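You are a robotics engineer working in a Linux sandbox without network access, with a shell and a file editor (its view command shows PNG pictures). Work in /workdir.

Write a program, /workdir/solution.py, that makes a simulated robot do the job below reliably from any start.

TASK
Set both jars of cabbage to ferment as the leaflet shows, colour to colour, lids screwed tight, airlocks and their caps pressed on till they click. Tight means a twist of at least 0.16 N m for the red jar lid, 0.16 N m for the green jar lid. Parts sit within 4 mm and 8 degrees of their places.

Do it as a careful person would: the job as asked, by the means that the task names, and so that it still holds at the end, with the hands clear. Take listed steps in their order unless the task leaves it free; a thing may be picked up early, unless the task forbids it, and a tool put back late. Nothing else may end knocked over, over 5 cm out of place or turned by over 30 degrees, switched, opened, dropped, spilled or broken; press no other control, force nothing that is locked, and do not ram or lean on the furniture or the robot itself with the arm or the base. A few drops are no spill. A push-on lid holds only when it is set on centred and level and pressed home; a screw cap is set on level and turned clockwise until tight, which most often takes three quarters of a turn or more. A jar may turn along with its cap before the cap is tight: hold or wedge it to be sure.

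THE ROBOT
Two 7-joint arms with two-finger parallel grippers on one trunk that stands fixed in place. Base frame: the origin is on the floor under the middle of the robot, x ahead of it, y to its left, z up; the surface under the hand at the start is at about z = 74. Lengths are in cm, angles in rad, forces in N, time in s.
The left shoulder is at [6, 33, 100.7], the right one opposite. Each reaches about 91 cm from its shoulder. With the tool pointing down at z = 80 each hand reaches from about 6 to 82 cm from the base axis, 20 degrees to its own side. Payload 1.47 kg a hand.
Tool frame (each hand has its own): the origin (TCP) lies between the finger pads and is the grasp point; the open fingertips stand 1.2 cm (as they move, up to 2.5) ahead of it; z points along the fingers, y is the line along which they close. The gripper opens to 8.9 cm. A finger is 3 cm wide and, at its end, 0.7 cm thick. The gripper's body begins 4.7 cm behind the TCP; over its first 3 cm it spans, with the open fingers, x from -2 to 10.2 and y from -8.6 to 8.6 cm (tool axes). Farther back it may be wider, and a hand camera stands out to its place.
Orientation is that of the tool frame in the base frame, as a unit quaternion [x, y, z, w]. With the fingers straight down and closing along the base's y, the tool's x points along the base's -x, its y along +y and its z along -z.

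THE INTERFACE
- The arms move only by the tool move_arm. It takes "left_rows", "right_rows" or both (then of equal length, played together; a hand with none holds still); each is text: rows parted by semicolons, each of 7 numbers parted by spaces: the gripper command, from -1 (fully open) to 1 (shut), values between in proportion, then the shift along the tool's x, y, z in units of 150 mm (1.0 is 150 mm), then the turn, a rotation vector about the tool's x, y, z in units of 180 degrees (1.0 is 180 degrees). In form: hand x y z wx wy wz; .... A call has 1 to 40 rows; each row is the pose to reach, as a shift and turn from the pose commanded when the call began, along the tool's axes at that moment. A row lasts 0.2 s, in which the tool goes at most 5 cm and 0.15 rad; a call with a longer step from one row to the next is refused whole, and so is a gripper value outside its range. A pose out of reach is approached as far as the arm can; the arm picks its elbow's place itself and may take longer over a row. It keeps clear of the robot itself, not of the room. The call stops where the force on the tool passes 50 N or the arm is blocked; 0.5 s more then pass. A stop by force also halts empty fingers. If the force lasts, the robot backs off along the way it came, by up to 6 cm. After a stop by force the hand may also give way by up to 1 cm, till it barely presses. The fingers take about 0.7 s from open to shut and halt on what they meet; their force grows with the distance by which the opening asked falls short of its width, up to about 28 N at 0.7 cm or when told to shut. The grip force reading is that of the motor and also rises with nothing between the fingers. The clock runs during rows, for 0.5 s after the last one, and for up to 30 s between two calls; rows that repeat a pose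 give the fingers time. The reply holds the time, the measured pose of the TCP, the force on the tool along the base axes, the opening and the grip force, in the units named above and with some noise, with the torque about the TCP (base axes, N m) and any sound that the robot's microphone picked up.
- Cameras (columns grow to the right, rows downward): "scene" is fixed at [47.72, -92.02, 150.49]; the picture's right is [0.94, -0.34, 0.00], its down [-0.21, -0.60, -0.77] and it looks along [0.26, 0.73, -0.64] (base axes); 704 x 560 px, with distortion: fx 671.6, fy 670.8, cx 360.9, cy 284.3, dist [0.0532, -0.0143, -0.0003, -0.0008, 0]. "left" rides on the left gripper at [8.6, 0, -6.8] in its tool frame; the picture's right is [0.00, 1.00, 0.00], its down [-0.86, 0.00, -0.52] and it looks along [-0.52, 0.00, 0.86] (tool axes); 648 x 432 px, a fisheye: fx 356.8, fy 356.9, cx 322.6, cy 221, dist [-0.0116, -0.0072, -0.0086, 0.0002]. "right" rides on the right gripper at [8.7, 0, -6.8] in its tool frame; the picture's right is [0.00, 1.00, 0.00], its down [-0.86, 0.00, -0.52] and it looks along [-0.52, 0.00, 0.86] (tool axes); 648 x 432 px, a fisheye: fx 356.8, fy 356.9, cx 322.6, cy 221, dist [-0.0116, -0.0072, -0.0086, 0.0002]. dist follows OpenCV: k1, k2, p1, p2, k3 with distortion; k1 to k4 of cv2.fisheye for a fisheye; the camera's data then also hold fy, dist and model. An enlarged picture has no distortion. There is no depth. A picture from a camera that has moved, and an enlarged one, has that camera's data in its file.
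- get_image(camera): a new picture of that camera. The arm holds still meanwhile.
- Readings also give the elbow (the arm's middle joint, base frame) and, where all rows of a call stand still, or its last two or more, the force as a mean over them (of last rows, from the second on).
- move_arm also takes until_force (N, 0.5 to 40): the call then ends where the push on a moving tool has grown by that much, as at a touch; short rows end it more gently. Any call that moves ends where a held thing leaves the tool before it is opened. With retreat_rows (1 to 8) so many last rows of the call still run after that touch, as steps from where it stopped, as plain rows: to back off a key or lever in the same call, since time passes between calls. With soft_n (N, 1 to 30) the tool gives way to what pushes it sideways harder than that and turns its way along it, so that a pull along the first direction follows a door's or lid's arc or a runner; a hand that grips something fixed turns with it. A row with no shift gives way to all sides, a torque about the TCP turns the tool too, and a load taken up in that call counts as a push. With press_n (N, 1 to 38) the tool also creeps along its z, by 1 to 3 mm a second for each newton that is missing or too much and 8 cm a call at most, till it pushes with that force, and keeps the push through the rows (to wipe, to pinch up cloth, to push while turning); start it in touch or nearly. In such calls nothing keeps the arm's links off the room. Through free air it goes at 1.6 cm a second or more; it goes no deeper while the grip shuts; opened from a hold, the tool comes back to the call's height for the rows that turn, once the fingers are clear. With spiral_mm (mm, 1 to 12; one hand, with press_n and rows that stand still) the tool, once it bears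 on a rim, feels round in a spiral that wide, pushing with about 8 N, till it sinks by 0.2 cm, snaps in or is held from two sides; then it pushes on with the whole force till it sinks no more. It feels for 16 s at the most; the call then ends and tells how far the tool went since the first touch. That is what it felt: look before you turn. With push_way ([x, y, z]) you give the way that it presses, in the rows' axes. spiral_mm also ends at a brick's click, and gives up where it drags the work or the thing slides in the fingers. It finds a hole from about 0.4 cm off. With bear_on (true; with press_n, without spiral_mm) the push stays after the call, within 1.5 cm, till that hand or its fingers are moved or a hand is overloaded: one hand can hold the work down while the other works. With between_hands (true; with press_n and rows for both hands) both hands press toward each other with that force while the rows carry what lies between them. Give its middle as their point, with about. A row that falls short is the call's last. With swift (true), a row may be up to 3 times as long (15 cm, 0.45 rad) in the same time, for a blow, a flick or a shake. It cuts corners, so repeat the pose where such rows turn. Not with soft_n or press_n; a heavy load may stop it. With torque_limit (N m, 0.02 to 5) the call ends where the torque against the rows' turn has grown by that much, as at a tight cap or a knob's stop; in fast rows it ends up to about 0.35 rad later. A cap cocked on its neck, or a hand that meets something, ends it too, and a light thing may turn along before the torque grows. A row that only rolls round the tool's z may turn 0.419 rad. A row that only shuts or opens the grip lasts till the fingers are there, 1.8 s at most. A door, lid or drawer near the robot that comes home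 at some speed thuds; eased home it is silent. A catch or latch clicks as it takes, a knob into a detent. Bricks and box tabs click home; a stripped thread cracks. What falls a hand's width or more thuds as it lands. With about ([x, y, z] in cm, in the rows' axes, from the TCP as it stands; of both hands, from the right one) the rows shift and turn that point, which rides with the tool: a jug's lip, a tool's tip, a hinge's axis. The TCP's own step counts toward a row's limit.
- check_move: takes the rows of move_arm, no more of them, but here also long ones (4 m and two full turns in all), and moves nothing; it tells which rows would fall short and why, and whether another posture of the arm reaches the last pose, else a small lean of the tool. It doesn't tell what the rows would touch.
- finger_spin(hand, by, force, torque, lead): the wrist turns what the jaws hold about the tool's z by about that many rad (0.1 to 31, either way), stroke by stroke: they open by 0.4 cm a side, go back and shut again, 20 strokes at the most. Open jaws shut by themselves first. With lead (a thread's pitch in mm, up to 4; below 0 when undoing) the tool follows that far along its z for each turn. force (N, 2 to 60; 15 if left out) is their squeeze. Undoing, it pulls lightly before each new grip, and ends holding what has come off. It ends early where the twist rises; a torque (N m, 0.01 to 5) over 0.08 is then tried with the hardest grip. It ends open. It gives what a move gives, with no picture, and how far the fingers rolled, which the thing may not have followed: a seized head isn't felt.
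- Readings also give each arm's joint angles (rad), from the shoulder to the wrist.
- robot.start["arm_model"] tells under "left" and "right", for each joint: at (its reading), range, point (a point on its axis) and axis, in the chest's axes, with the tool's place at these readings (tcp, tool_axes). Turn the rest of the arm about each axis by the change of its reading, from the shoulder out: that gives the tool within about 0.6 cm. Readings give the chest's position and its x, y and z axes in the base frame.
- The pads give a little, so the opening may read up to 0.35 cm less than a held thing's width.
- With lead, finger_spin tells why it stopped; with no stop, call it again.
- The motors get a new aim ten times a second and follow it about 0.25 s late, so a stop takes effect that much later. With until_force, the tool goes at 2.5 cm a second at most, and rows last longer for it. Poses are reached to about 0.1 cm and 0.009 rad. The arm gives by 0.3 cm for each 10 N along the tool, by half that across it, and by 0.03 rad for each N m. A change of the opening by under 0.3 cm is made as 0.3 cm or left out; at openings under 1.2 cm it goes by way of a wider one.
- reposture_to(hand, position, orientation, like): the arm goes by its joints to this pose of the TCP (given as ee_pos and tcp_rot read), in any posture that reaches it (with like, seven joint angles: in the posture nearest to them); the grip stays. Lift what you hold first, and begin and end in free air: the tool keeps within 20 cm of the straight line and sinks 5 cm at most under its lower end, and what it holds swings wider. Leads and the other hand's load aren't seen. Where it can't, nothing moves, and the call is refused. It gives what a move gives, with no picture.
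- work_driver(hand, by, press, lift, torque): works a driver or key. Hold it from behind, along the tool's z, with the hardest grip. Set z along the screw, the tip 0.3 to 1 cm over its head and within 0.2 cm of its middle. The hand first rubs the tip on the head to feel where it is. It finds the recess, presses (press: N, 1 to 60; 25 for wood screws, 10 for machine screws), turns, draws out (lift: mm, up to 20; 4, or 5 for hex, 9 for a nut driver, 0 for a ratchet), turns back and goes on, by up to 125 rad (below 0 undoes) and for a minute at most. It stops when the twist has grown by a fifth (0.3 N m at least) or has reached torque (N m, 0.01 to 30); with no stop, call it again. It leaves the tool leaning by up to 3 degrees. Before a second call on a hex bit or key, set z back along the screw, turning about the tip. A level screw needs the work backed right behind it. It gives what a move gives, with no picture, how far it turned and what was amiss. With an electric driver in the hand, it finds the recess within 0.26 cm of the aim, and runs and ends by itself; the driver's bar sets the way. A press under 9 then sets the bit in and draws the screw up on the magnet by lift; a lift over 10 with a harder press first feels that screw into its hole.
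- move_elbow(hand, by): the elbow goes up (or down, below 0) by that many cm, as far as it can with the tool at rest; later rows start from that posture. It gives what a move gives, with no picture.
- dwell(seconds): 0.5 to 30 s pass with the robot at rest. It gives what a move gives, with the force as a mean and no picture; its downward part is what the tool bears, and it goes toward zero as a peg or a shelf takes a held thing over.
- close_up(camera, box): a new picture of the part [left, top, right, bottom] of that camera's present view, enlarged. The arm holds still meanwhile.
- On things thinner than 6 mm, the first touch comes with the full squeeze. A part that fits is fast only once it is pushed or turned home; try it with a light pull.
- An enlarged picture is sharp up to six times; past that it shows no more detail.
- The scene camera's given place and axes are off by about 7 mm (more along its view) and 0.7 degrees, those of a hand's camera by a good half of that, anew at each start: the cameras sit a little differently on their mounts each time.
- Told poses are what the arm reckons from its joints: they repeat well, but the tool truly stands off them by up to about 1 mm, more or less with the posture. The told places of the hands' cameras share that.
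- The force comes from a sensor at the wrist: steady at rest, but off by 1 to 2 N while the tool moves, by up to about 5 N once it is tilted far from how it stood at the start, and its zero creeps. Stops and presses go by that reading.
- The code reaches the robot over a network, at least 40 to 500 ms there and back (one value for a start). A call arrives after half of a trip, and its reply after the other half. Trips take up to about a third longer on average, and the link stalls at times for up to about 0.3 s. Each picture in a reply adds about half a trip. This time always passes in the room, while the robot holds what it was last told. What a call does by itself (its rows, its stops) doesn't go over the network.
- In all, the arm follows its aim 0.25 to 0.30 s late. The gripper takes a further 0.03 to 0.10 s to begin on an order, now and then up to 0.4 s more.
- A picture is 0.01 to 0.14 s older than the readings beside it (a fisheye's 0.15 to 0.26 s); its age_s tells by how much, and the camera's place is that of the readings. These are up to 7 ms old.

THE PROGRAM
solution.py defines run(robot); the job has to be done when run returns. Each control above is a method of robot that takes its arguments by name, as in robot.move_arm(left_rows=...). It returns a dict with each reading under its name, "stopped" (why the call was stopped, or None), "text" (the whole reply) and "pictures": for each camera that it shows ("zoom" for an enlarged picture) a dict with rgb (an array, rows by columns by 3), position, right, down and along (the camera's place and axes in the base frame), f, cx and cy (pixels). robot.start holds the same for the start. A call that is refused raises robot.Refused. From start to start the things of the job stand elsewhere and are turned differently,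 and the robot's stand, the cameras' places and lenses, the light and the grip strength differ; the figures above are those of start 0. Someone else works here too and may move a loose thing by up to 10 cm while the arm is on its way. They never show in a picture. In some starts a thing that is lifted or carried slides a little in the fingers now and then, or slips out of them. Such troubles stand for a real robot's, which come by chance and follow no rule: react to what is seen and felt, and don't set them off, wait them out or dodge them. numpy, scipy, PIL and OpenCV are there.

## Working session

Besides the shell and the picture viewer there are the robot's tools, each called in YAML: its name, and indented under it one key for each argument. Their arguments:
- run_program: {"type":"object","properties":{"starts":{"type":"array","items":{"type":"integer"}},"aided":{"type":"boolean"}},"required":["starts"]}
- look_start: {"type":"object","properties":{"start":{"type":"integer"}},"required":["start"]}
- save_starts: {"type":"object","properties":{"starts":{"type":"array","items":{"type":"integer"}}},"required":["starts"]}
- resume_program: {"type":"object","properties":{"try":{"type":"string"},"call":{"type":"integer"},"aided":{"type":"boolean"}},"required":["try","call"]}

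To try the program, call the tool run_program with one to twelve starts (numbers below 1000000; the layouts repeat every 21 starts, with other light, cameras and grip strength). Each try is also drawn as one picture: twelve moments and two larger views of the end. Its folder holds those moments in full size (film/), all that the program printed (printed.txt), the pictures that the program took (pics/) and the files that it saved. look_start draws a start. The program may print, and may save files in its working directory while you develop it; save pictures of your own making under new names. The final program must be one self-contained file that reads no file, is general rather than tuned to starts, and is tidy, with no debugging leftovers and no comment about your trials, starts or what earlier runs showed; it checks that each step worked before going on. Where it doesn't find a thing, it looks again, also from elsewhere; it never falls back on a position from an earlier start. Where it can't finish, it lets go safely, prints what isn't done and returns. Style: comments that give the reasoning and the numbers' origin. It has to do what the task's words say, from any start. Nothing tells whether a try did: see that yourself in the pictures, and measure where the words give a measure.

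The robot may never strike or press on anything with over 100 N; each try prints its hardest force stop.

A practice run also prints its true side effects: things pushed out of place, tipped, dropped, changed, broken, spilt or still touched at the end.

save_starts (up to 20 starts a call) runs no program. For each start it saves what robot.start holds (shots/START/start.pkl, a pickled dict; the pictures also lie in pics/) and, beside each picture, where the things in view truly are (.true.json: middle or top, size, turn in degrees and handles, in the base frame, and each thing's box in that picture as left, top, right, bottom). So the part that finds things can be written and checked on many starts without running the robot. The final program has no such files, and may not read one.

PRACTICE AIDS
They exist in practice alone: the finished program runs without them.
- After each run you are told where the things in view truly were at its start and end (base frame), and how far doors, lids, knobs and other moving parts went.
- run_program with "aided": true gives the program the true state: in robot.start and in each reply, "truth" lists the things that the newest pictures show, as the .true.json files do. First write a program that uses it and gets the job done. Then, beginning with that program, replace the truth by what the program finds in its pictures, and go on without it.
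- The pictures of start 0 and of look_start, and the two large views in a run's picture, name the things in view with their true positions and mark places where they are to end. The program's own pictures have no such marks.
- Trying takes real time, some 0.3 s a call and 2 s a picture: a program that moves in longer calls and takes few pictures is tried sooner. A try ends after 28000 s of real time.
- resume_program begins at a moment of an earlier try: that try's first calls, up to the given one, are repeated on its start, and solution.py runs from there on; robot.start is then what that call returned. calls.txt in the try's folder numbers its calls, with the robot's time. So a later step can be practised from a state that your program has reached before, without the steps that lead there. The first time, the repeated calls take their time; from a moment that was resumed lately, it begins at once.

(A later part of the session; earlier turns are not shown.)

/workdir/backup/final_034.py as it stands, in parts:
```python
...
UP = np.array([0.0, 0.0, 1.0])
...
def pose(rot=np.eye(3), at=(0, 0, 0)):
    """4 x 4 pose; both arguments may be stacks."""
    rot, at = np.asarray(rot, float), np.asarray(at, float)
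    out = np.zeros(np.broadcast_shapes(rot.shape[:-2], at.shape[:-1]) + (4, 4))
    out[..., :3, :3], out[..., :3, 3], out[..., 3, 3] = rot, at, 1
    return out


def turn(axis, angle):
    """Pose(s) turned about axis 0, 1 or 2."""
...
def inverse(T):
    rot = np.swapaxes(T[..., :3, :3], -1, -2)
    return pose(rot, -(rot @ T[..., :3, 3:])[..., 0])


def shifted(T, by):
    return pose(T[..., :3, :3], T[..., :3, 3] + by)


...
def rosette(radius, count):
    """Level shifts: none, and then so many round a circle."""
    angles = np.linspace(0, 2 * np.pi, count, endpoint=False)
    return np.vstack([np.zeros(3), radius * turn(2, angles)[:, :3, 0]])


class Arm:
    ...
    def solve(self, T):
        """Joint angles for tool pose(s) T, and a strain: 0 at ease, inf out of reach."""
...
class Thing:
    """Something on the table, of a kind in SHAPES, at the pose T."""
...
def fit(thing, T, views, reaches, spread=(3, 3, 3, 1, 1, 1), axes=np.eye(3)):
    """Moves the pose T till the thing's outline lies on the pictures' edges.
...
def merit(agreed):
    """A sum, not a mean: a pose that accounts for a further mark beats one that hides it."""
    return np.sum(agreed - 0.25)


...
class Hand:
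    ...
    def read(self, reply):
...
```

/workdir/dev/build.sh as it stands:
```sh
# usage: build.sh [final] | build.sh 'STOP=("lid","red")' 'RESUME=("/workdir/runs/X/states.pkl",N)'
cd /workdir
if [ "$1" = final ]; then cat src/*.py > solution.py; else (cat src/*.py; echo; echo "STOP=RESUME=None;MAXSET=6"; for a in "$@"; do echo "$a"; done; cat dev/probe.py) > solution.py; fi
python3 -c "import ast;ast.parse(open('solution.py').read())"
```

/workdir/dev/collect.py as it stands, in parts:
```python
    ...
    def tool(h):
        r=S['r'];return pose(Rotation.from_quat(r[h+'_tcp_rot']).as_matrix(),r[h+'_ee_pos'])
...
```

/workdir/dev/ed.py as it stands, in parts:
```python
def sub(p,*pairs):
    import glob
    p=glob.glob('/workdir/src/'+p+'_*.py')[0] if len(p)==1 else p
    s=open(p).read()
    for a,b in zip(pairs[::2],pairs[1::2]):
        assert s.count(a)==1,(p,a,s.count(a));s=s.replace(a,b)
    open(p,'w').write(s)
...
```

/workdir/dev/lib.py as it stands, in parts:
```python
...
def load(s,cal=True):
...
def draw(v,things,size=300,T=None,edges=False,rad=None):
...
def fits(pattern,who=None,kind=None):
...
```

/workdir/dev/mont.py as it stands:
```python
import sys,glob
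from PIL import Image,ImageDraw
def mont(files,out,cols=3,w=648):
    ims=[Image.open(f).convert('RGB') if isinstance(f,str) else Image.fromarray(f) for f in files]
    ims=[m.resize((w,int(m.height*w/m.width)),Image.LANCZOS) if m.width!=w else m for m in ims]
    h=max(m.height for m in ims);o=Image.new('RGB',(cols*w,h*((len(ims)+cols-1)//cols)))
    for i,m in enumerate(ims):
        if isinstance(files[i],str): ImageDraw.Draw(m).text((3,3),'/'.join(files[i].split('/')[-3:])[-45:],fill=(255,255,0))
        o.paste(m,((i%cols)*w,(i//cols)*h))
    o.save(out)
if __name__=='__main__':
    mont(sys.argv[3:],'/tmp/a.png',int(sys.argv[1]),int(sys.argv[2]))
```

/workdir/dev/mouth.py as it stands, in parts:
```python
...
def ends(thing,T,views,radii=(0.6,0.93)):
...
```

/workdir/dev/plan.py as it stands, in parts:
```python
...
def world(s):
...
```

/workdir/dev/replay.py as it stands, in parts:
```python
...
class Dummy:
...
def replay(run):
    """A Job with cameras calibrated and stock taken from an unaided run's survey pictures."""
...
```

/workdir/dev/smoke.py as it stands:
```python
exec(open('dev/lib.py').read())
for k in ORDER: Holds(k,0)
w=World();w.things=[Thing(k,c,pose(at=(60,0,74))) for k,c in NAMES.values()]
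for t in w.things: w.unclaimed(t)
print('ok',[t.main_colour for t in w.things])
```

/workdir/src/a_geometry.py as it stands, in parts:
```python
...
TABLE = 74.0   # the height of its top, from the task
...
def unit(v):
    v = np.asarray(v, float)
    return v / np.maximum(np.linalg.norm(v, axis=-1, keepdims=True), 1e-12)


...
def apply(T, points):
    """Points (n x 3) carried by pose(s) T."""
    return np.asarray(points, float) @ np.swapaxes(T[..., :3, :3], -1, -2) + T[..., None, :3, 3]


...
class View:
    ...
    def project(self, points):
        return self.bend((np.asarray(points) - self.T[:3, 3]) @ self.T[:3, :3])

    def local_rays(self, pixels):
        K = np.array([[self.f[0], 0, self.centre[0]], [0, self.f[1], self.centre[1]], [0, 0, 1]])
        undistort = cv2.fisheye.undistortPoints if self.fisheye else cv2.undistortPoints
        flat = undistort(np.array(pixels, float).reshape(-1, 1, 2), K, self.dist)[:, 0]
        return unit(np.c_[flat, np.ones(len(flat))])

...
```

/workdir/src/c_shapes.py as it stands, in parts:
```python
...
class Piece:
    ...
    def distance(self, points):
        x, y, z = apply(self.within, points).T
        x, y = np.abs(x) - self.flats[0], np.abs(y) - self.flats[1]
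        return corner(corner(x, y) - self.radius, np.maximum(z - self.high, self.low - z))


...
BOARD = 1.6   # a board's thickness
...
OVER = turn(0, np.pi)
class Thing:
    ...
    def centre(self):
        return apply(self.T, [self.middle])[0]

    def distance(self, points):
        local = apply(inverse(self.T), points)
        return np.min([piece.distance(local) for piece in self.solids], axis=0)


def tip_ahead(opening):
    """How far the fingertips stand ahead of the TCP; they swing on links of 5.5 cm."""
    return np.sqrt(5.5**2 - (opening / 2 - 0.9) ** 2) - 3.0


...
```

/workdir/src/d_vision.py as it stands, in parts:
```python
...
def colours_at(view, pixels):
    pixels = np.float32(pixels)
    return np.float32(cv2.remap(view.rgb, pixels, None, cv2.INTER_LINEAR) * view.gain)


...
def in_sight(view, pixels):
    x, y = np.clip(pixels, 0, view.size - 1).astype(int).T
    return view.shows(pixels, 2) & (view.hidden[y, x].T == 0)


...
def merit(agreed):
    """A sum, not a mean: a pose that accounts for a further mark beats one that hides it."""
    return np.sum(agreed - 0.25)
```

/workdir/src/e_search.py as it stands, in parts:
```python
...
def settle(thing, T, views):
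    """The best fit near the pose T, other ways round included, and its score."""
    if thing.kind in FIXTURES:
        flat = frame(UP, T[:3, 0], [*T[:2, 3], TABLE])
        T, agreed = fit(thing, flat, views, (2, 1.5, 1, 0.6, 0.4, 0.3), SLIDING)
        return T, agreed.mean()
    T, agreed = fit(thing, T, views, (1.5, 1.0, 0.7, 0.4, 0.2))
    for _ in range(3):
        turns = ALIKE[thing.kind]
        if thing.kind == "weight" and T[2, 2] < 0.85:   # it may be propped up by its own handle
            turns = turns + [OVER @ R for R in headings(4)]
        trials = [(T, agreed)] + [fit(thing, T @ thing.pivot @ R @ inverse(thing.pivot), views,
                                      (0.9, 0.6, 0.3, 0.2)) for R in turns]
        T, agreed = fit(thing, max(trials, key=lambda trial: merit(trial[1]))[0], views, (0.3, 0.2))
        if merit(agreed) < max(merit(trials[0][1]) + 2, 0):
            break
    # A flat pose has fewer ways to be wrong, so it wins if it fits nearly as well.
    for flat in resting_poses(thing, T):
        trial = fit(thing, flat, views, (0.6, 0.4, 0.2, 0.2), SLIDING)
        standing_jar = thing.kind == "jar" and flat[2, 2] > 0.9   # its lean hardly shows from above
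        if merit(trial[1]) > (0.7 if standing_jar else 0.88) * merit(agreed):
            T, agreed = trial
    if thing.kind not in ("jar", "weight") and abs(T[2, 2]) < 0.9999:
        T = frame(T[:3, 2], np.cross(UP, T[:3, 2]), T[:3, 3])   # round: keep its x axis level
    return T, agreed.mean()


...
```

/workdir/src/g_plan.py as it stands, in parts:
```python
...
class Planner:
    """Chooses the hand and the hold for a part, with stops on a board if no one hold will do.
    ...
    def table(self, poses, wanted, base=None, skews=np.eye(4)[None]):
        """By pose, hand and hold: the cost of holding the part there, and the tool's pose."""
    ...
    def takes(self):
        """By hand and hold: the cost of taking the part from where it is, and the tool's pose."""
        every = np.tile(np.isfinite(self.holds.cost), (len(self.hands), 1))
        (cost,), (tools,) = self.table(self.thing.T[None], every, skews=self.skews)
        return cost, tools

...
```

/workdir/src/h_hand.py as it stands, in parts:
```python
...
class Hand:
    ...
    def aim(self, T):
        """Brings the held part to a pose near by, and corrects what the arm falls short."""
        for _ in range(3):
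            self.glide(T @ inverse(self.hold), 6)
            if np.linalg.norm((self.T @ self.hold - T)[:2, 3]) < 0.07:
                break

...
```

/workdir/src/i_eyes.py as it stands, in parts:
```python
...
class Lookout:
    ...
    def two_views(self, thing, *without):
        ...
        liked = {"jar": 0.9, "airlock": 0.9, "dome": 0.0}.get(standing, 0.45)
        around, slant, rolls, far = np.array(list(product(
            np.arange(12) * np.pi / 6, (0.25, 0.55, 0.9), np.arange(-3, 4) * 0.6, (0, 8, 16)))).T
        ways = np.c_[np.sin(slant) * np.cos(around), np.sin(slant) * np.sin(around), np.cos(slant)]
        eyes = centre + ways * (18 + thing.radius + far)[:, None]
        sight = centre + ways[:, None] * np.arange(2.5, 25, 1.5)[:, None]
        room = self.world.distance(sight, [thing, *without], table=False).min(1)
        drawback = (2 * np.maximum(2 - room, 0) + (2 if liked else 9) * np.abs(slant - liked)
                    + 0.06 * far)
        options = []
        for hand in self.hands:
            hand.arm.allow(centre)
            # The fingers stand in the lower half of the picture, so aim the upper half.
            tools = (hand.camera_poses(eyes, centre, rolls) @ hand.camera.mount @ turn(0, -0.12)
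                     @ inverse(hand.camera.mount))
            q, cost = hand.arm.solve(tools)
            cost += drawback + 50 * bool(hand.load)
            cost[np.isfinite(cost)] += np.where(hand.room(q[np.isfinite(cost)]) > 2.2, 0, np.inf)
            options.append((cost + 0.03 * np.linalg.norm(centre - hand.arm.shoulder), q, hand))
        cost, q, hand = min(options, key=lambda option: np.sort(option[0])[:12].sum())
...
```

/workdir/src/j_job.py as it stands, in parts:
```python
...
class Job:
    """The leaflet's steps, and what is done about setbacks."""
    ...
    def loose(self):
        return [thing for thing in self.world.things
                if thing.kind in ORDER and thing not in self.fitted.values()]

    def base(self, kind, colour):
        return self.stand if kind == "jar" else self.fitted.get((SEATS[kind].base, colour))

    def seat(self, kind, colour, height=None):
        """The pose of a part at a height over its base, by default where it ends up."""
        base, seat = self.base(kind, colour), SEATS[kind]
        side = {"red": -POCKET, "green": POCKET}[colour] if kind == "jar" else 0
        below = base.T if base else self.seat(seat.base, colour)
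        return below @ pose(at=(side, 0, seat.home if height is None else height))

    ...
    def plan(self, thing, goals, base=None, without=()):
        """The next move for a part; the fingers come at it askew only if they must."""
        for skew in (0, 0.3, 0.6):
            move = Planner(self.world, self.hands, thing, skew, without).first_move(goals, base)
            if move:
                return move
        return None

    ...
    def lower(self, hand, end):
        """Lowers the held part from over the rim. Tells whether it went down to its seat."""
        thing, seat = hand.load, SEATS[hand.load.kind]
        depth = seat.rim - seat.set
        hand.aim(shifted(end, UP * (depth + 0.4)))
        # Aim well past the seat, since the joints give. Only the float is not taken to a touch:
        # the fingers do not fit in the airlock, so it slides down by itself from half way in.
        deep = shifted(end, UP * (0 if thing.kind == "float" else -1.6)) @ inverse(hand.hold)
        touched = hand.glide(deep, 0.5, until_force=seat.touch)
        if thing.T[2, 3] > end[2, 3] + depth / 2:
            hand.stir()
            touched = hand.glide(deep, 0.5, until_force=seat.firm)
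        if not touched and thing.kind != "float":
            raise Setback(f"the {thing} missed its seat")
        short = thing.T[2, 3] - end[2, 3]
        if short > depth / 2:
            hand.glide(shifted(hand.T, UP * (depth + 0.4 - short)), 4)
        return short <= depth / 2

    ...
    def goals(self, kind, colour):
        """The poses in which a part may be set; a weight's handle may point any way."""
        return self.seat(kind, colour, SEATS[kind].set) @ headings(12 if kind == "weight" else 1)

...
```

```bash
cd /workdir && ls data/s1009.pkl data/inv1009.pkl && diff <(cat src/*.py) backup/final_034.py && cat > /tmp/t.py <<'EOF'
exec(open('/workdir/dev/mouth.py').read().split("if __name__")[0])
V,T,Z,S=pickle.load(open('data/inv1009.pkl','rb'))
E=pickle.load(open('data/s1009.pkl','rb'));st=E['start'];err=E[282]['cams']['right'][0]
th=Thing('float');ims=[]
def best(views,c):
    r=[]
    for d in rosette(1,6):
      for dz in(-1,0,1):
        for R in [np.eye(4)]+[turn(2,a)@turn(0,.6) for a in np.arange(6)*1.05]:
            r.append(fit(th,pose(at=c+d+UP*dz)@R@inverse(th.pivot),views,(1.5,1,.6,.4,.2,.12)))
    return max(r,key=lambda f:merit(f[1]))
def meet(vs):
    A=sum(np.eye(3)-np.outer(v.T[:3,2],v.T[:3,2]) for v in vs);b=sum((np.eye(3)-np.outer(v.T[:3,2],v.T[:3,2]))@v.T[:3,3] for v in vs);return np.linalg.solve(A,b)
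for vs,c in(([Z[0],S[0]],None),(Z[2:4],[64.2,3.5,96.8]),(Z[4:6],[64.2,3.,98]),(Z[6:8],[64.2,3.5,96.8])):
    T,a=best(vs,meet(vs) if c is None else np.array(c));print(T[:3,3],T[:3,2],a.mean())
    for e in ends(th,T,vs): print('   ',e[:2],np.array(e[2:]))
    ims+=[draw(v,th,T=T) for v in vs]
mont(ims,'/tmp/a.png',4,300)
home=pose(at=(64.2,3.5,91.1));d=Thing('dome',None,home)
T,a=fit(d,home,[Z[1]],(0.6,0.4,0.2,0.12),(0.3,0.3,0.3,0.03,0.03,1));print('dome',a.mean(),merit(a),T[:3,3])
T,a=fit(th,shifted(home,UP*3.7),[Z[1]],(0.6,0.4,0.2,0.12),(0.3,0.3,0.3,0.03,0.03,1));print('high',a.mean(),merit(a),T[:3,3])
R=[]
for pat in('023_*','025_*','028_*','030_*','033_*'):
    for d in fits(pat,'sits','dome'):
        a=fit(d['thing'],d['T'],d['views'],*d['args'])[1];b=fit(th,shifted(d['T'],UP*3.7),d['views'],*d['args'])[1];R.append((a.mean(),merit(a),b.mean(),merit(b)))
print(np.percentile(R,[0,5,50,95,100],axis=0))
EOF
time python3 /tmp/t.py
```

```text
data/inv1009.pkl
data/s1009.pkl
[63.508 -7.529 76.581] [-0.04  -0.491  0.87 ] 0.1728168694569904
    ('right', -1) [ 0.547 24.    -0.018  0.016]
[64.17   3.445 94.782] [-0.015  0.01   1.   ] 0.7591774482441209
    ('right', -1) [ 0.952 24.     0.508  0.678]
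    ('right', -1) [ 0.883 24.     0.419  0.696]
[63.419  3.013 96.168] [0.685 0.538 0.491] 0.9040859140609396
    ('right', -1) [ 0.504 24.    -0.958  0.016]
    ('right', -1) [ 0.597 24.    -1.22   0.13 ]
[64.466  3.382 94.882] [ 0.016 -0.002  1.   ] 0.7988063165183132
    ('right', -1) [ 0.976 24.     0.493  0.678]
    ('right', -1) [ 0.791 24.     0.481  0.547]
dome 0.5217203945710536 7.0647302588473915 [64.067  3.363 91.028]
high 0.7734970935190049 10.993438963899102 [64.051  3.415 94.915]
[[ 0.385  3.522  0.368  2.362]
 [ 0.426  4.586  0.439  3.748]
 [ 0.606  9.893  0.546  6.155]
 [ 0.85  25.383  0.659 17.652]
 [ 0.923 27.355  0.724 22.217]]
real	0m9.041s
user	0m7.553s
sys	0m0.760s
```

View /tmp/a.png

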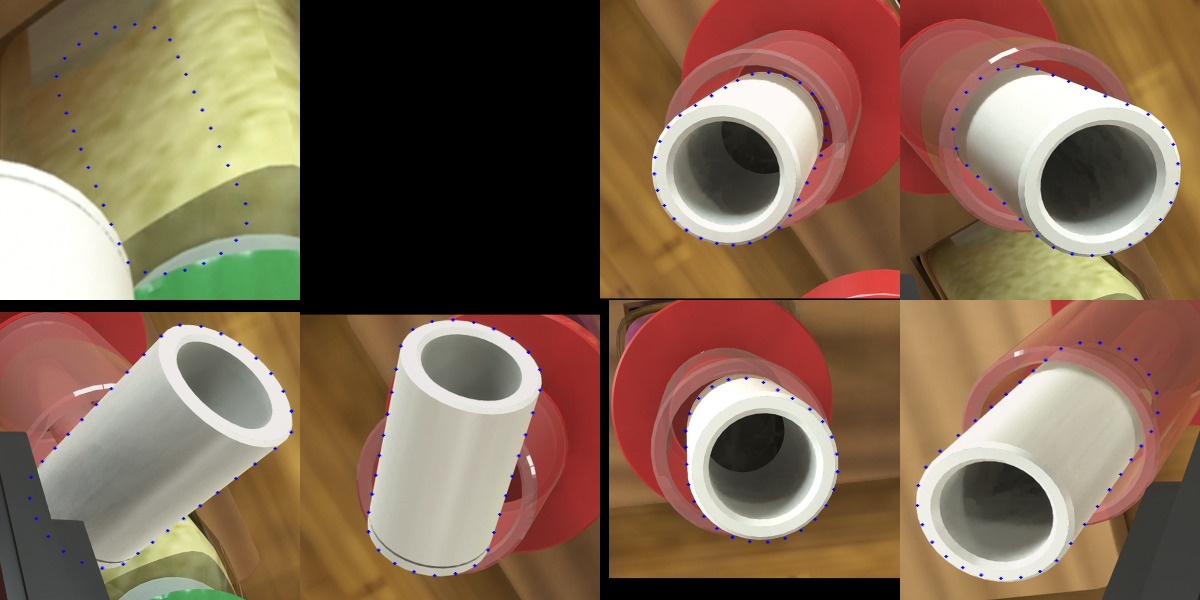

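```bash
cd /workdir && cat dev/ed.py && cat > /tmp/e.py <<'EOF'
exec(open('/workdir/dev/ed.py').read())
sub('d','''    return np.sum(agreed - 0.25)
''','''    return np.sum(agreed - 0.25)


def right_way_round(thing, T, views):
    """The pose T of a float, or the same end for end if that is what the pictures show.

    Its outline is alike both ways. But the open end is darker inside than on its rim,
    by a quarter or more, and the dome by next to nothing.
    """
    reversed_by, ring = 0, rosette(1, 24)[1:]
    for view, (height, outward) in product(views, ((0.03, -1), (3.77, 1))):
        end = T @ pose(at=UP * height)
        facing = outward * unit(view.T[:3, 3] - end[:3, 3]) @ T[:3, 2]
        pixels = view.project([apply(end, ring * radius) for radius in (0.5, 0.82, 0.96)])
        seen = in_sight(view, pixels).all(0)
        if facing > 0.3 and seen.sum() > 10:
            inside, *rim = colours_at(view, pixels).sum(-1)[:, seen] + 1e-3
            darker = np.percentile(1 - inside / np.max(rim, 0), 25)   # most of the way round
            reversed_by += outward * facing * (darker - 0.17)
    return T @ thing.over if reversed_by > 0 else T
''')
sub('e','''    if thing.kind not in ("jar", "weight") and abs(T[2, 2]) < 0.9999:''','''    if thing.kind == "float":
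        T = right_way_round(thing, T, views)
    if thing.kind not in ("jar", "weight") and abs(T[2, 2]) < 0.9999:''')
EOF
python3 /tmp/e.py; cat > dev/mouth.py <<'EOF'
exec(open('/workdir/dev/lib.py').read())
def ends(thing,T,views,radii=(0.5,.82,0.96)):
    out=[]
    ring=rosette(1,24)[1:]
    for view,(h,sign) in product(views,((.03,-1),(3.77,1))):
        end=T@pose(at=UP*h)
        facing=sign*unit(view.T[:3,3]-end[:3,3])@end[:3,2]
        pixels=view.project([apply(end,ring*r) for r in radii])
        seen=in_sight(view,pixels).all(0)
        if facing>0.3 and seen.sum()>10:
            inner,*rim=colours_at(view,pixels).sum(-1)[:,seen]
            out.append((view.camera,sign,facing,seen.sum(),*np.percentile(1-inner/np.max(rim,0),[50,25])))
    return out
def best(views,c):
    r=[]
    for d in rosette(1,6):
      for dz in(-1,0,1):
        for R in [np.eye(4)]+[turn(2,a)@turn(0,.6) for a in np.arange(6)*1.05]:
            r.append(fit(th,pose(at=c+d+UP*dz)@R@inverse(th.pivot),views,(1.5,1,.6,.4,.2,.12)))
    return max(r,key=lambda f:merit(f[1]))
def meet(vs):
    rays=[v.T[:3,:3]@v.local_rays([v.size/2])[0] for v in vs]
    return np.linalg.solve(sum(np.eye(3)-np.outer(r,r) for r in rays),sum((np.eye(3)-np.outer(r,r))@v.T[:3,3] for v,r in zip(vs,rays)))
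th=Thing('float');V,T0,Z,S=pickle.load(open('data/inv1009.pkl','rb'))
POS=[(T0,V)]
for vs,c in(([Z[0],S[0]],None),(Z[2:4],[64.2,3.5,96.8]),(Z[4:6],[64.2,3.,98]),(Z[6:8],[64.2,3.5,96.8])):
    T,a=best(vs,meet(vs) if c is None else np.array(c));print(T[:3,3],T[:3,2],a.mean());POS.append((T,vs))
NEG={}
for who in('locate','measure_hold'):
    for pat in('023_*','025_*','028_*','030_*','033_*'):
        for d in fits(pat,who,'float'):
            T=fit(th,d['T'],d['views'],(.5,.3,.2,.12),[.3]*3+[.02]*3)
            if T[1].mean()>.4: NEG.setdefault(who,[]).append((T[0],d['views']))
for radii in((.5,.82,.96),(.6,.85,.97),(.62,.92),(.55,.92)):
    print(radii,'mouth',np.array([e[-1] for T,vs in POS for e in ends(th,T,vs,radii)]).round(2))
    for who in NEG: print('   dome',who,np.percentile([e[-1] for T,vs in NEG[who] for e in ends(th,T,vs,radii)],[1,10,50,90,99,100]))
EOF
time python3 dev/mouth.py
```

```text
def sub(p,*pairs):
    import glob
    p=glob.glob('/workdir/src/'+p+'_*.py')[0] if len(p)==1 else p
    s=open(p).read()
    for a,b in zip(pairs[::2],pairs[1::2]):
        assert s.count(a)==1,(p,a,s.count(a));s=s.replace(a,b)
    open(p,'w').write(s)
def between(p,a,b,new):
    import glob
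    p=glob.glob('/workdir/src/'+p+'_*.py')[0] if len(p)==1 else p
    s=open(p).read();i=s.index(a);j=s.index(b,i) if b else len(s)
    open(p,'w').write(s[:i]+new+s[j:])
[66.109 -0.64  96.939] [-0.023 -0.025  0.999] 0.5619721609110081
[64.17   3.445 94.782] [-0.015  0.01   1.   ] 0.7591774482441209
[63.419  3.013 96.168] [0.685 0.538 0.491] 0.9040859140609396
[64.466  3.382 94.882] [ 0.016 -0.002  1.   ] 0.7988063165183132
(0.5, 0.82, 0.96) mouth [0.64 0.7  0.74 0.71 0.59 0.63 0.67 0.15 0.06 0.71 0.72 0.39 0.52 0.72 0.55]
   dome locate [-0.104 -0.065 -0.031 -0.01   0.001  0.004]
   dome measure_hold [-0.252 -0.117 -0.047  0.005  0.056  0.137]
(0.6, 0.85, 0.97) mouth [0.59 0.66 0.71 0.66 0.53 0.63 0.61 0.   0.01 0.57 0.64 0.38 0.49 0.59 0.54]
   dome locate [-0.072 -0.048 -0.022 -0.005  0.003  0.011]
   dome measure_hold [-0.179 -0.109 -0.037  0.011  0.059  0.123]
(0.62, 0.92) mouth [ 0.57  0.61  0.69  0.63  0.5   0.61  0.52 -0.14 -0.09  0.53  0.56  0.37  0.48  0.52  0.53]
   dome locate [-0.088 -0.056 -0.026 -0.007 -0.     0.01 ]
   dome measure_hold [-0.321 -0.181 -0.095 -0.004  0.018  0.036]
(0.55, 0.92) mouth [ 0.64  0.67  0.73  0.7   0.55  0.61  0.61 -0.06 -0.1   0.66  0.67  0.39  0.5   0.67  0.55]
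   dome locate [-0.111 -0.073 -0.033 -0.012 -0.     0.008]
   dome measure_hold [-0.456 -0.211 -0.106 -0.026  0.007  0.009]
real	0m13.496s
user	0m10.795s
sys	0m1.813s
```

```bash
cd /workdir && cat > /tmp/t.py <<'EOF'
exec(open('/workdir/dev/mouth.py').read().split("NEG={}")[0])
T,vs=POS[1];ims=[]
for v in vs:
    ims.append(draw(v,th,T=T,size=400))
    T1,a=max((fit(th,shifted(T,UP*dz),[v],(.6,.4,.2,.12,.12),[1]*3+[.05]*3) for dz in(-1,-.5,0,.5,1)),key=lambda f:merit(f[1]));print(a.mean(),T1[:3,3])
    for radii in((.5,.82,.96),(.55,.92)): print(radii,[np.array(e[2:]) for e in ends(th,T1,[v],radii)])
    ims.append(draw(v,th,T=T1,size=400))
mont(ims,'/tmp/a.png',4,400)
EOF
python3 /tmp/t.py
```

```text
[66.109 -0.64  96.939] [-0.023 -0.025  0.999] 0.5619721609110081
[64.17   3.445 94.782] [-0.015  0.01   1.   ] 0.7591774482441209
[63.419  3.013 96.168] [0.685 0.538 0.491] 0.9040859140609396
[64.466  3.382 94.882] [ 0.016 -0.002  1.   ] 0.7988063165183132
0.8511313619844586 [66.107 -0.66  96.885]
(0.5, 0.82, 0.96) [array([ 0.747, 24.   ,  0.559,  0.133])]
(0.55, 0.92) [array([ 0.747, 24.   ,  0.324, -0.077])]
0.42169363118916875 [66.064 -0.494 96.902]
(0.5, 0.82, 0.96) [array([ 0.537, 24.   ,  0.233,  0.07 ])]
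(0.55, 0.92) [array([ 0.537, 24.   ,  0.123,  0.028])]
```

View /tmp/a.png

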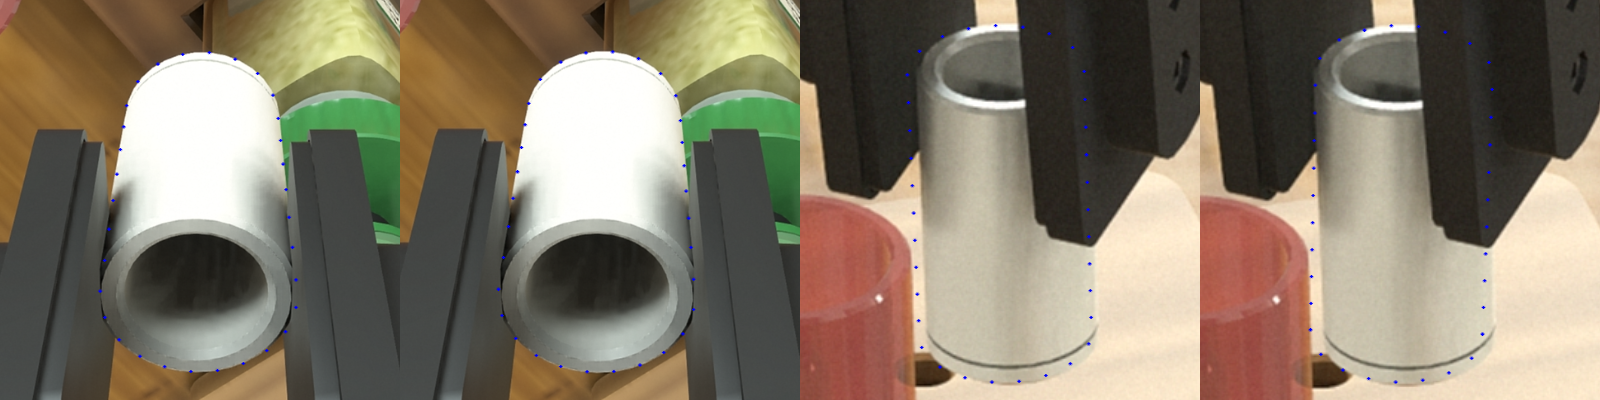

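```bash
cd /workdir && cat > /tmp/e.py <<'EOF'
exec(open('/workdir/dev/ed.py').read())
sub('d','''    Its outline is alike both ways. But the open end is darker inside than on its rim,
    by a quarter or more, and the dome by next to nothing.''','''    Its outline is alike both ways. But the open end is darker inside than on its rim,
    by about a half, and the dome by next to nothing.''',
'''            darker = np.percentile(1 - inside / np.max(rim, 0), 25)   # most of the way round
            reversed_by += outward * facing * (darker - 0.17)
''','''            darker = np.median(1 - inside / np.max(rim, 0))
            reversed_by += outward * facing * (darker - 0.2)
''')
sub('i','''                    + 0.06 * far)
''','''                    + 0.06 * far)
        if thing.kind == "float":   # only a look at an end tells which way round it is
            drawback += 4 * np.maximum(0.65 - np.abs(ways @ thing.T[:3, 2]), 0)
''')
sub('j','''        depth = seat.rim - seat.set
        hand.aim(''','''        depth = seat.rim - seat.set
        # A float that is upside down passes the rim, but meets the airlock's tube 0.9 cm short.
        allowed = (0.9 if thing.kind == "float" else depth) / 2
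        hand.aim(''',
'''        if thing.T[2, 3] > end[2, 3] + depth / 2:''','''        if thing.T[2, 3] > end[2, 3] + allowed:''',
'''        if short > depth / 2:''','''        if short > allowed:''',
'''        return short <= depth / 2''','''        return short <= allowed''')
EOF
python3 /tmp/e.py; cat > /tmp/t.py <<'EOF'
exec(open('/workdir/dev/mouth.py').read().split("for radii in")[0])
print('mouth',np.array([e[-2] for T,vs in POS for e in ends(th,T,vs)]).round(2))
print('dome',np.percentile([e[-2] for T,vs in NEG['locate'] for e in ends(th,T,vs)],[1,10,50,90,99,100]))
print([right_way_round(th,T,vs)[2,2].round(1) for T,vs in POS],[right_way_round(th,T@th.over,vs)[2,2].round(1) for T,vs in POS])
print(Counter(right_way_round(th,T,vs)[2,2]>0 for T,vs in NEG['locate']),Counter(right_way_round(th,T@th.over,vs)[2,2]>0 for T,vs in NEG['locate']))
print(settle(th,T0,V[4:6]),settle(th,T0@th.over,V[4:6]))
EOF
python3 /tmp/t.py; python3 dev/smoke.py | tail -3; bash dev/build.sh 'RESUME=("/workdir/data/s1009.pkl",282)' 'MAXSET=8'
```

```text
[66.109 -0.64  96.939] [-0.023 -0.025  0.999] 0.5619721609110081
[64.17   3.445 94.782] [-0.015  0.01   1.   ] 0.7591774482441209
[63.419  3.013 96.168] [0.685 0.538 0.491] 0.9040859140609396
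[64.466  3.382 94.882] [ 0.016 -0.002  1.   ] 0.7988063165183132
mouth [0.7  0.76 0.8  0.77 0.73 0.73 0.77 0.51 0.22 0.77 0.79 0.52 0.55 0.75 0.67]
dome [-0.031 -0.013  0.001  0.015  0.029  0.034]
[np.float64(-1.0), np.float64(-1.0), np.float64(-1.0), np.float64(-0.5), np.float64(-1.0)] [np.float64(-1.0), np.float64(1.0), np.float64(-1.0), np.float64(-0.5), np.float64(-1.0)]
Counter({np.True_: 118}) Counter({np.True_: 118})
(array([[ 0.928,  0.373, -0.   , 58.35 ],
       [ 0.373, -0.928, -0.   , 11.461],
       [-0.   , -0.   , -1.   , 77.9  ],
       [ 0.   ,  0.   ,  0.   ,  1.   ]]), np.float64(0.8322957111537955)) (array([[ 0.886,  0.464, -0.   , 58.348],
       [ 0.464, -0.886,  0.   , 11.46 ],
       [-0.   , -0.   , -1.   , 77.9  ],
       [ 0.   ,  0.   ,  0.   ,  1.   ]]), np.float64(0.8316459054416026))
ok ['red', 'purple', 'pale', 'grey', 'grey', 'red', 'green', 'red', 'green', 'red', 'green', 'board', 'board', 'paper']
```

resume_program:
  try: "034_start1009"
  call: 282
  aided: true

```text
start 1009: the program ran to its end; ended at 791 s after 64 calls; force stops 0; side effects: none; picture: runs/036_start1009/film.png
truly, at the start (base frame, cm): jar stand middle [64.2, -2.8, 75.6], turned -89.0 degrees; red cabbage jar middle [49.2, 27.7, 82.4], turned -114.0 degrees; glass weight middle [78.5, 40.5, 75.5], turned 64.0 degrees; airlock float middle [64.5, 25.5, 77.5], turned -90.0 degrees; white cabbage jar middle [49.9, -4.1, 80.8], turned 104.0 degrees; glass weight middle [53.4, -14.1, 75.5], turned -9.0 degrees; airlock float middle [64.5, -33.5, 77.5], turned -90.0 degrees; red jar lid middle [66.3, -50.5, 75.3], turned 110.0 degrees; red airlock middle [47.6, 4.9, 75.6], turned 129.0 degrees; red airlock cap middle [67.2, -28.3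, 76.3], turned -60.0 degrees; green jar lid middle [74.6, 17.6, 76.9], turned -4.0 degrees; green airlock middle [73.9, -10.0, 75.6], turned -75.0 degrees; green airlock cap middle [62.1, 40.9, 74.7], turned -178.0 degrees; fermenting set left board middle [63.5, 25.5, 74.8], turned -90.0 degrees; fermenting set right board middle [63.5, -33.5, 74.8], turned -90.0 degrees
truly, at the end (base frame, cm): jar stand middle [64.2, -2.8, 75.6], turned -90.0 degrees; red cabbage jar middle [64.2, 3.4, 82.0], turned -91.0 degrees; glass weight middle [64.2, -9.1, 87.0], turned -32.0 degrees; airlock float middle [58.3, 11.5, 75.9], turned 47.0 degrees; white cabbage jar middle [64.1, -9.0, 82.0], turned 89.0 degrees; glass weight middle [64.3, 3.4, 87.0], turned -1.0 degrees; airlock float middle [64.5, -33.5, 77.5], turned -90.0 degrees; red jar lid middle [64.2, 3.4, 88.8], turned -153.0 degrees; red airlock middle [64.2, 3.4, 92.6], turned 134.0 degrees; red airlock cap middle [67.2, -28.3, 76.3], turned -60.0 degrees; green jar lid middle [64.1, -9.0, 88.8], turned -31.0 degrees; green airlock middle [64.1, -9.0, 92.6], turned -67.0 degrees; green airlock cap middle [62.1, 40.9, 74.7], turned -178.0 degrees; fermenting set left board middle [63.5, 25.5, 74.8], turned -90.0 degrees; fermenting set leaflet middle [93.0, -7.3, 87.3], turned -82.0 degrees
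Setback: there is no way to take the float.
Setback: there is no way to take the float.
Setback: there is no way to take the float.
Setback: there is no way to take the float.
Setback: there is no way to take the float.
Setback: there is no way to take the float.
Setback: there is no way to take the float.
Setback: there is no way to take the float.
```

```bash
cd /workdir && grep -v "  \. " runs/036_start1009/log.txt | head -12 | cut -c1-140; cat > dev/right.py <<'EOF'
exec(open('/workdir/dev/replay.py').read())
def job_at(path,n):
    sts=pickle.load(open(path,'rb'));st=sts[n];j=Job(Dummy(sts['start']))
    for t,T in zip(j.world.things,st['T']): t.T=T
    j.world.clutter=None if st['clutter'] is None else np.float64(st['clutter']);j.fitted.update({k:j.world.things[i] for k,i in st['fitted'].items()})
    return j
EOF
cat > /tmp/t.py <<'EOF'
exec(open('/workdir/dev/right.py').read())
j=job_at('data/s1009.pkl',282)
f=max([t for t in j.loose() if t.kind=='float'],key=lambda t:t.centre[1]);f.T=pose(at=(58.35,11.46,77.9))@OVER
P=Planner(j.world,j.hands,f);H=P.holds
take=P.takes()[0];every=np.tile(np.isfinite(H.cost),(2,1))
put=P.table(j.goals('float','red'),every&H.final,j.base('float','red'))[0].min(0)
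rests=P.rests(j.goals('float','red')[0,:3,3]);there=P.table(rests,every)[0]
ly=np.abs(rests[:,2,2])<.5
for g in range(len(H.cost)):
    z=H.tool[g][:3,2];tip=apply(H.tool[g],[(0,0,tip_ahead(2.2))])[0]
    print(g,'dir %4.0f'%np.degrees(np.arctan2(z[0],-z[2])),'tip',tip[[0,2]].round(1),int(H.final[g]),'take',take[:,g].round(1),'lying',there[ly][:,:,g].min(0).round(1),'stand',there[~ly][:,:,g].min(0).round(1),'put',put[:,g].round(1)) if np.isfinite([take[:,g].min(),there[:,:,g].min(),put[:,g].min()]).any() else 0
EOF
time python3 /tmp/t.py
```

```text
612 c283 ==== STEP float red
618 c287 sits dome 0.00 n54 d 0.00 -0.00 -0.00 r0.0 at 64.2 3.5 94.9 t0
623 c291 sits dome 0.02 n53 d 0.14 0.09 -0.03 r0.5 at 64.3 3.6 94.9 t0
623 c291 NOT SITTING float
634 c296 locate float 0.04 d -1.2 0.7 -0.5 at 60.8 5.7 91.5 t3 err 2.51 -5.78 15.59 t180
647 c302 locate float 0.86 d -0.1 0.1 -0.0 at 58.3 11.5 75.9 t180 err 0.02 -0.04 0.03 t180
647 c302 PLAN float None
647 c302 SETBACK there is no way to take the float
647 c302 ==== STEP float red
662 c306 locate float 0.79 d 0.0 0.0 0.0 at 58.4 11.5 75.9 t180 err 0.07 -0.02 0.03 t180
662 c306 PLAN float None
662 c306 SETBACK there is no way to take the float
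0 dir   -7 tip [-0.2  2.7] 1 take [inf inf] lying [inf inf] stand [0. 0.] put [0.1 0.8]
1 dir -173 tip [-0.2  1.2] 0 take [0.7 0.5] lying [inf inf] stand [inf inf] put [inf inf]
2 dir    7 tip [0.2 2.7] 1 take [inf inf] lying [inf inf] stand [0.  0.1] put [0.1 0.1]
3 dir  173 tip [0.2 1.2] 0 take [0.8 0.5] lying [inf inf] stand [inf inf] put [inf inf]
4 dir  -90 tip [-1.5  4. ] 1 take [inf inf] lying [inf inf] stand [inf inf] put [0.8 0.9]
6 dir  -75 tip [-1.5  3.9] 1 take [inf inf] lying [inf inf] stand [inf inf] put [0.5 0.6]
8 dir  -60 tip [-1.4  3.8] 1 take [inf inf] lying [inf inf] stand [inf inf] put [0.3 0.3]
10 dir  -45 tip [-1.1  3.6] 1 take [inf inf] lying [inf inf] stand [0.1 0.1] put [0.2 0.3]
11 dir -135 tip [-1.1  0.4] 0 take [inf 0.5] lying [inf inf] stand [inf inf] put [inf inf]
12 dir  -30 tip [-0.8  3.2] 1 take [inf inf] lying [inf inf] stand [0.1 0.1] put [0.2 0.2]
13 dir -150 tip [-0.8  0.7] 0 take [0.5 0.5] lying [inf inf] stand [inf inf] put [inf inf]
14 dir  -15 tip [-0.4  2.9] 1 take [inf inf] lying [inf inf] stand [0. 0.] put [0.1 0.2]
15 dir -165 tip [-0.4  1. ] 0 take [0.6 0.5] lying [inf inf] stand [inf inf] put [inf inf]
16 dir    0 tip [0.  2.5] 1 take [inf inf] lying [inf inf] stand [0. 0.] put [0.1 inf]
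17 dir  180 tip [0.  1.4] 0 take [0.7 0.5] lying [inf inf] stand [inf inf] put [inf inf]
18 dir   15 tip [0.4 2.9] 1 take [inf inf] lying [inf inf] stand [0.1 0. ] put [0.1 0.1]
20 dir   30 tip [0.8 3.2] 1 take [inf inf] lying [inf inf] stand [0.1 0.1] put [0.2 0.2]
21 dir  150 tip [0.8 0.7] 0 take [0.5 0.5] lying [inf inf] stand [inf inf] put [inf inf]
22 dir   45 tip [1.1 3.6] 1 take [inf inf] lying [inf inf] stand [0.2 0.2] put [0.3 0.2]
23 dir  135 tip [1.1 0.4] 0 take [0.9 0.6] lying [inf inf] stand [inf inf] put [inf inf]
24 dir   60 tip [1.4 3.8] 1 take [inf inf] lying [inf inf] stand [0.6 0.6] put [0.3 0.3]
25 dir  120 tip [1.4 0.1] 0 take [1.1 1.2] lying [inf inf] stand [inf inf] put [inf inf]
26 dir   75 tip [1.5 3.9] 1 take [inf inf] lying [inf inf] stand [0.8 0.9] put [0.6 0.6]
28 dir   90 tip [1.5 4. ] 1 take [inf inf] lying [inf inf] stand [inf inf] put [1.  1.1]
30 dir   -7 tip [0.7 0.8] 0 take [inf inf] lying [inf inf] stand [0.3 0.3] put [inf inf]
32 dir    7 tip [-0.7  0.8] 0 take [inf inf] lying [inf inf] stand [0.3 0.3] put [inf inf]
34 dir  -90 tip [-0.8  2.1] 0 take [inf inf] lying [0.9 0.9] stand [inf inf] put [inf inf]
35 dir  -90 tip [-0.8  1.8] 0 take [inf inf] lying [1.1 1.1] stand [inf inf] put [inf inf]
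36 dir  -75 tip [-0.4  2. ] 0 take [inf inf] lying [0.6 0.6] stand [inf inf] put [inf inf]
37 dir -105 tip [-0.4  1.9] 0 take [inf inf] lying [0.8 0.8] stand [inf inf] put [inf inf]
38 dir  -60 tip [-0.   1.9] 0 take [inf inf] lying [0.5 0.5] stand [inf inf] put [inf inf]
39 dir -120 tip [-0.  2.] 0 take [inf inf] lying [0.8 0.8] stand [inf inf] put [inf inf]
40 dir  -45 tip [0.3 1.7] 0 take [inf inf] lying [0.5 0.6] stand [0.4 0.3] put [inf inf]
41 dir -135 tip [0.3 2.3] 0 take [inf inf] lying [0.8 0.9] stand [inf inf] put [inf inf]
42 dir  -30 tip [0.5 1.3] 0 take [inf inf] lying [1.  1.2] stand [0.3 0.3] put [inf inf]
43 dir -150 tip [0.5 2.6] 0 take [inf inf] lying [1.3 1.5] stand [inf inf] put [inf inf]
44 dir  -15 tip [0.6 1. ] 0 take [inf inf] lying [1.6 1.3] stand [0.3 0.3] put [inf inf]
45 dir -165 tip [0.6 2.9] 0 take [inf inf] lying [1.9 1.7] stand [inf inf] put [inf inf]
46 dir    0 tip [0.  0.6] 0 take [inf inf] lying [inf inf] stand [0.4 0.4] put [inf inf]
48 dir   15 tip [-0.6  1. ] 0 take [inf inf] lying [inf inf] stand [0.3 0.3] put [inf inf]
50 dir   30 tip [-0.5  1.3] 0 take [inf inf] lying [inf inf] stand [0.3 0.3] put [inf inf]
52 dir   45 tip [-0.3  1.7] 0 take [inf inf] lying [0.5 0.5] stand [0.4 0.4] put [inf inf]
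53 dir  135 tip [-0.3  2.3] 0 take [inf inf] lying [0.8 0.8] stand [inf inf] put [inf inf]
54 dir   60 tip [0.  1.9] 0 take [inf inf] lying [0.5 0.5] stand [0.9 0.8] put [inf inf]
55 dir  120 tip [0. 2.] 0 take [inf inf] lying [0.8 0.7] stand [inf inf] put [inf inf]
56 dir   75 tip [0.4 2. ] 0 take [inf inf] lying [0.6 0.6] stand [1.5 1.2] put [inf inf]
57 dir  105 tip [0.4 1.9] 0 take [inf inf] lying [0.8 0.8] stand [inf inf] put [inf inf]
58 dir   90 tip [0.8 2.1] 0 take [inf inf] lying [0.9 0.9] stand [inf inf] put [inf inf]
59 dir   90 tip [0.8 1.8] 0 take [inf inf] lying [1.1 1.1] stand [inf inf] put [inf inf]
real	0m2.995s
user	0m2.391s
sys	0m0.271s
```

```bash
cd /workdir && cat > dev/right2.py <<'EOF'
exec(open('/workdir/dev/right.py').read())
import re
cases=[c.split(':') for c in sys.argv[1:]]
for kind,state in cases:
    rng=np.random.default_rng(1);ok=[];bad=[];t0=time.time()
    for run in sorted(glob.glob('runs/033_*'))[:8]:
        for colour in('red','green'):
            n=int(re.findall(rf'c(\d+) ==== STEP {kind} {colour}',open(run+'/log.txt').read())[0]);j=job_at(run+'/states.pkl',n)
            goals=j.goals(kind,colour)
            th=min([t for t in j.loose() if t.kind==kind and t.colour in(None,colour)],key=lambda t:np.linalg.norm(t.centre-goals[0,:3,3]));c0=th.centre;k=0
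            while k<2:
                p=c0+(goals[0,:3,3]-c0)*rng.uniform(0,1)+rng.normal(0,5,3)
                T=turn(2,rng.uniform(0,6.3))@{'inv':OVER,'lie':turn(0,np.pi/2),'up':np.eye(4),'prop':turn(0,np.radians(132))}[state]@inverse(th.pivot)
                T[:2,3]+=p[:2];T[2,3]+=TABLE-apply(T,th.points)[:,2].min()
                if any(b.kind=='board' and b.distance([[*p[:2],75]])[0]<-.5 for b in j.world.things): T[2,3]+=BOARD
                if p[0]<44 or j.world.distance(apply(T,th.points)+UP*.1,[th]).min()<0: continue
                th.T=T;k+=1;m=j.plan(th,goals,j.base(kind,colour));ok.append(m.cost if m else np.inf)
                if not m: bad.append((run[-3:],colour,th.centre[:2].round(0).tolist(),apply(inverse(j.stand.T),[th.centre])[0,:2].round(0).tolist()))
    print(kind,state,'ok',np.isfinite(ok).sum(),'of',len(ok),'median cost',np.median(ok).round(1),f'{time.time()-t0:.0f}s',*bad[:8],flush=True)
EOF
export OMP_NUM_THREADS=1; (timeout 560 python3 dev/right2.py float:inv float:lie lid:inv > /tmp/r1.txt 2>&1 &  timeout 560 python3 dev/right2.py cap:inv cap:up cap:lie > /tmp/r2.txt 2>&1; wait); cat /tmp/r1.txt /tmp/r2.txt
```

```text
float inv ok 30 of 32 median cost 12.8 97s ('111', 'red', [67.0, 16.0], [-15.0, 4.0]) ('115', 'red', [65.0, 22.0], [-15.0, 4.0])
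float lie ok 29 of 32 median cost 5.4 44s ('108', 'green', [71.0, -15.0], [16.0, 2.0]) ('111', 'red', [67.0, 16.0], [-15.0, 4.0]) ('115', 'red', [65.0, 22.0], [-15.0, 4.0])
lid inv ok 30 of 32 median cost 12.5 69s ('108', 'red', [77.0, -10.0], [11.0, 9.0]) ('108', 'red', [60.0, -11.0], [12.0, -9.0])
cap inv ok 0 of 32 median cost inf 204s ('108', 'red', [55.0, -13.0], [14.0, -14.0]) ('108', 'red', [58.0, -16.0], [17.0, -10.0]) ('108', 'green', [57.0, 5.0], [-4.0, -11.0]) ('108', 'green', [51.0, 36.0], [-35.0, -18.0]) ('109', 'red', [69.0, -40.0], [25.0, 4.0]) ('109', 'red', [66.0, -39.0], [25.0, 1.0]) ('109', 'green', [76.0, 17.0], [-31.0, 11.0]) ('109', 'green', [75.0, 22.0], [-36.0, 10.0])
cap up ok 32 of 32 median cost 0.4 3s
cap lie ok 27 of 32 median cost 1.6 4s ('108', 'green', [51.0, 36.0], [-35.0, -18.0]) ('110', 'red', [73.0, -22.0], [8.0, 9.0]) ('110', 'red', [78.0, -54.0], [39.0, 19.0]) ('111', 'green', [56.0, 48.0], [-47.0, -8.0]) ('115', 'red', [84.0, -10.0], [20.0, 17.0])
```

```bash
cd /workdir && cat runs/0{16,17,18,20,23,25,28,30,33,34}_*/printed.txt | grep -i setback | sed -E 's/(red|green) //' | sort | uniq -c | sort -rn | head -24; ls -d runs/0{16,17,18,20,23,25,28,30,33,34}_* | wc -l; export OMP_NUM_THREADS=1; (timeout 540 python3 dev/right2.py weight:prop weight:up weight:lie lid:lie lid:up > /tmp/r1.txt 2>&1 &  timeout 540 python3 dev/right2.py airlock:lie airlock:inv jar:lie jar:inv > /tmp/r2.txt 2>&1; wait); cat /tmp/r1.txt /tmp/r2.txt
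```

```text
     12 Setback: the weight has moved.
      7 Setback: the lid has moved.
      7 Setback: the float has moved.
      7 Setback: the airlock has moved.
      6 Setback: there is no way to take the cap.
      6 Setback: the weight slipped out of the fingers.
      6 Setback: the fingers did not get hold of the weight.
      5 Setback: there is no way to take the airlock.
      5 Setback: the lid does not sit right.
      5 Setback: the airlock slipped out of the fingers.
      5 Setback: the airlock did not click.
      4 Setback: stopped (left hand): the arm was blocked (forearm on something outside); the commanded pose is now the measuone.
      3 Setback: there is no place for the cap.
      3 Setback: the jar slipped out of the fingers.
      3 Setback: the jar has turned in the fingers.
      3 Setback: the cap does not go onto its seat.
      2 Setback: the jar is nowhere to be seen.
      2 Setback: the jar does not sit right.
      2 Setback: the float has slid too far in the fingers.
      2 Setback: the cap has moved.
      2 Setback: the cap did not click.
      2 Setback: out of reach.
      1 Setback: there is no way to take the float.
      1 Setback: the lid does not go onto its seat.
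115
weight prop ok 26 of 32 median cost 15.5 111s ('108', 'red', [70.0, 18.0], [-17.0, 1.0]) ('108', 'red', [82.0, 10.0], [-8.0, 13.0]) ('109', 'red', [55.0, -10.0], [-4.0, -9.0]) ('113', 'red', [75.0, 5.0], [-8.0, 9.0]) ('114', 'green', [82.0, 15.0], [-22.0, 18.0]) ('115', 'green', [70.0, 18.0], [-10.0, 8.0])
weight up ok 32 of 32 median cost 0.1 10s
weight lie ok 28 of 32 median cost 14.5 72s ('108', 'red', [70.0, 18.0], [-17.0, 1.0]) ('108', 'red', [81.0, 10.0], [-9.0, 13.0]) ('112', 'green', [79.0, -19.0], [26.0, 12.0]) ('115', 'green', [77.0, 12.0], [-3.0, 14.0])
lid lie ok 30 of 32 median cost 5.4 37s ('108', 'red', [77.0, -10.0], [11.0, 9.0]) ('108', 'red', [60.0, -11.0], [12.0, -9.0])
lid up ok 31 of 32 median cost 0.5 9s ('108', 'red', [77.0, -10.0], [11.0, 9.0])
airlock lie ok 32 of 32 median cost 0.9 6s
airlock inv ok 31 of 32 median cost 2.8 10s ('108', 'green', [77.0, 3.0], [-2.0, 8.0])
jar lie ok 32 of 32 median cost 1.7 15s
jar inv ok 32 of 32 median cost 6.1 104s
```

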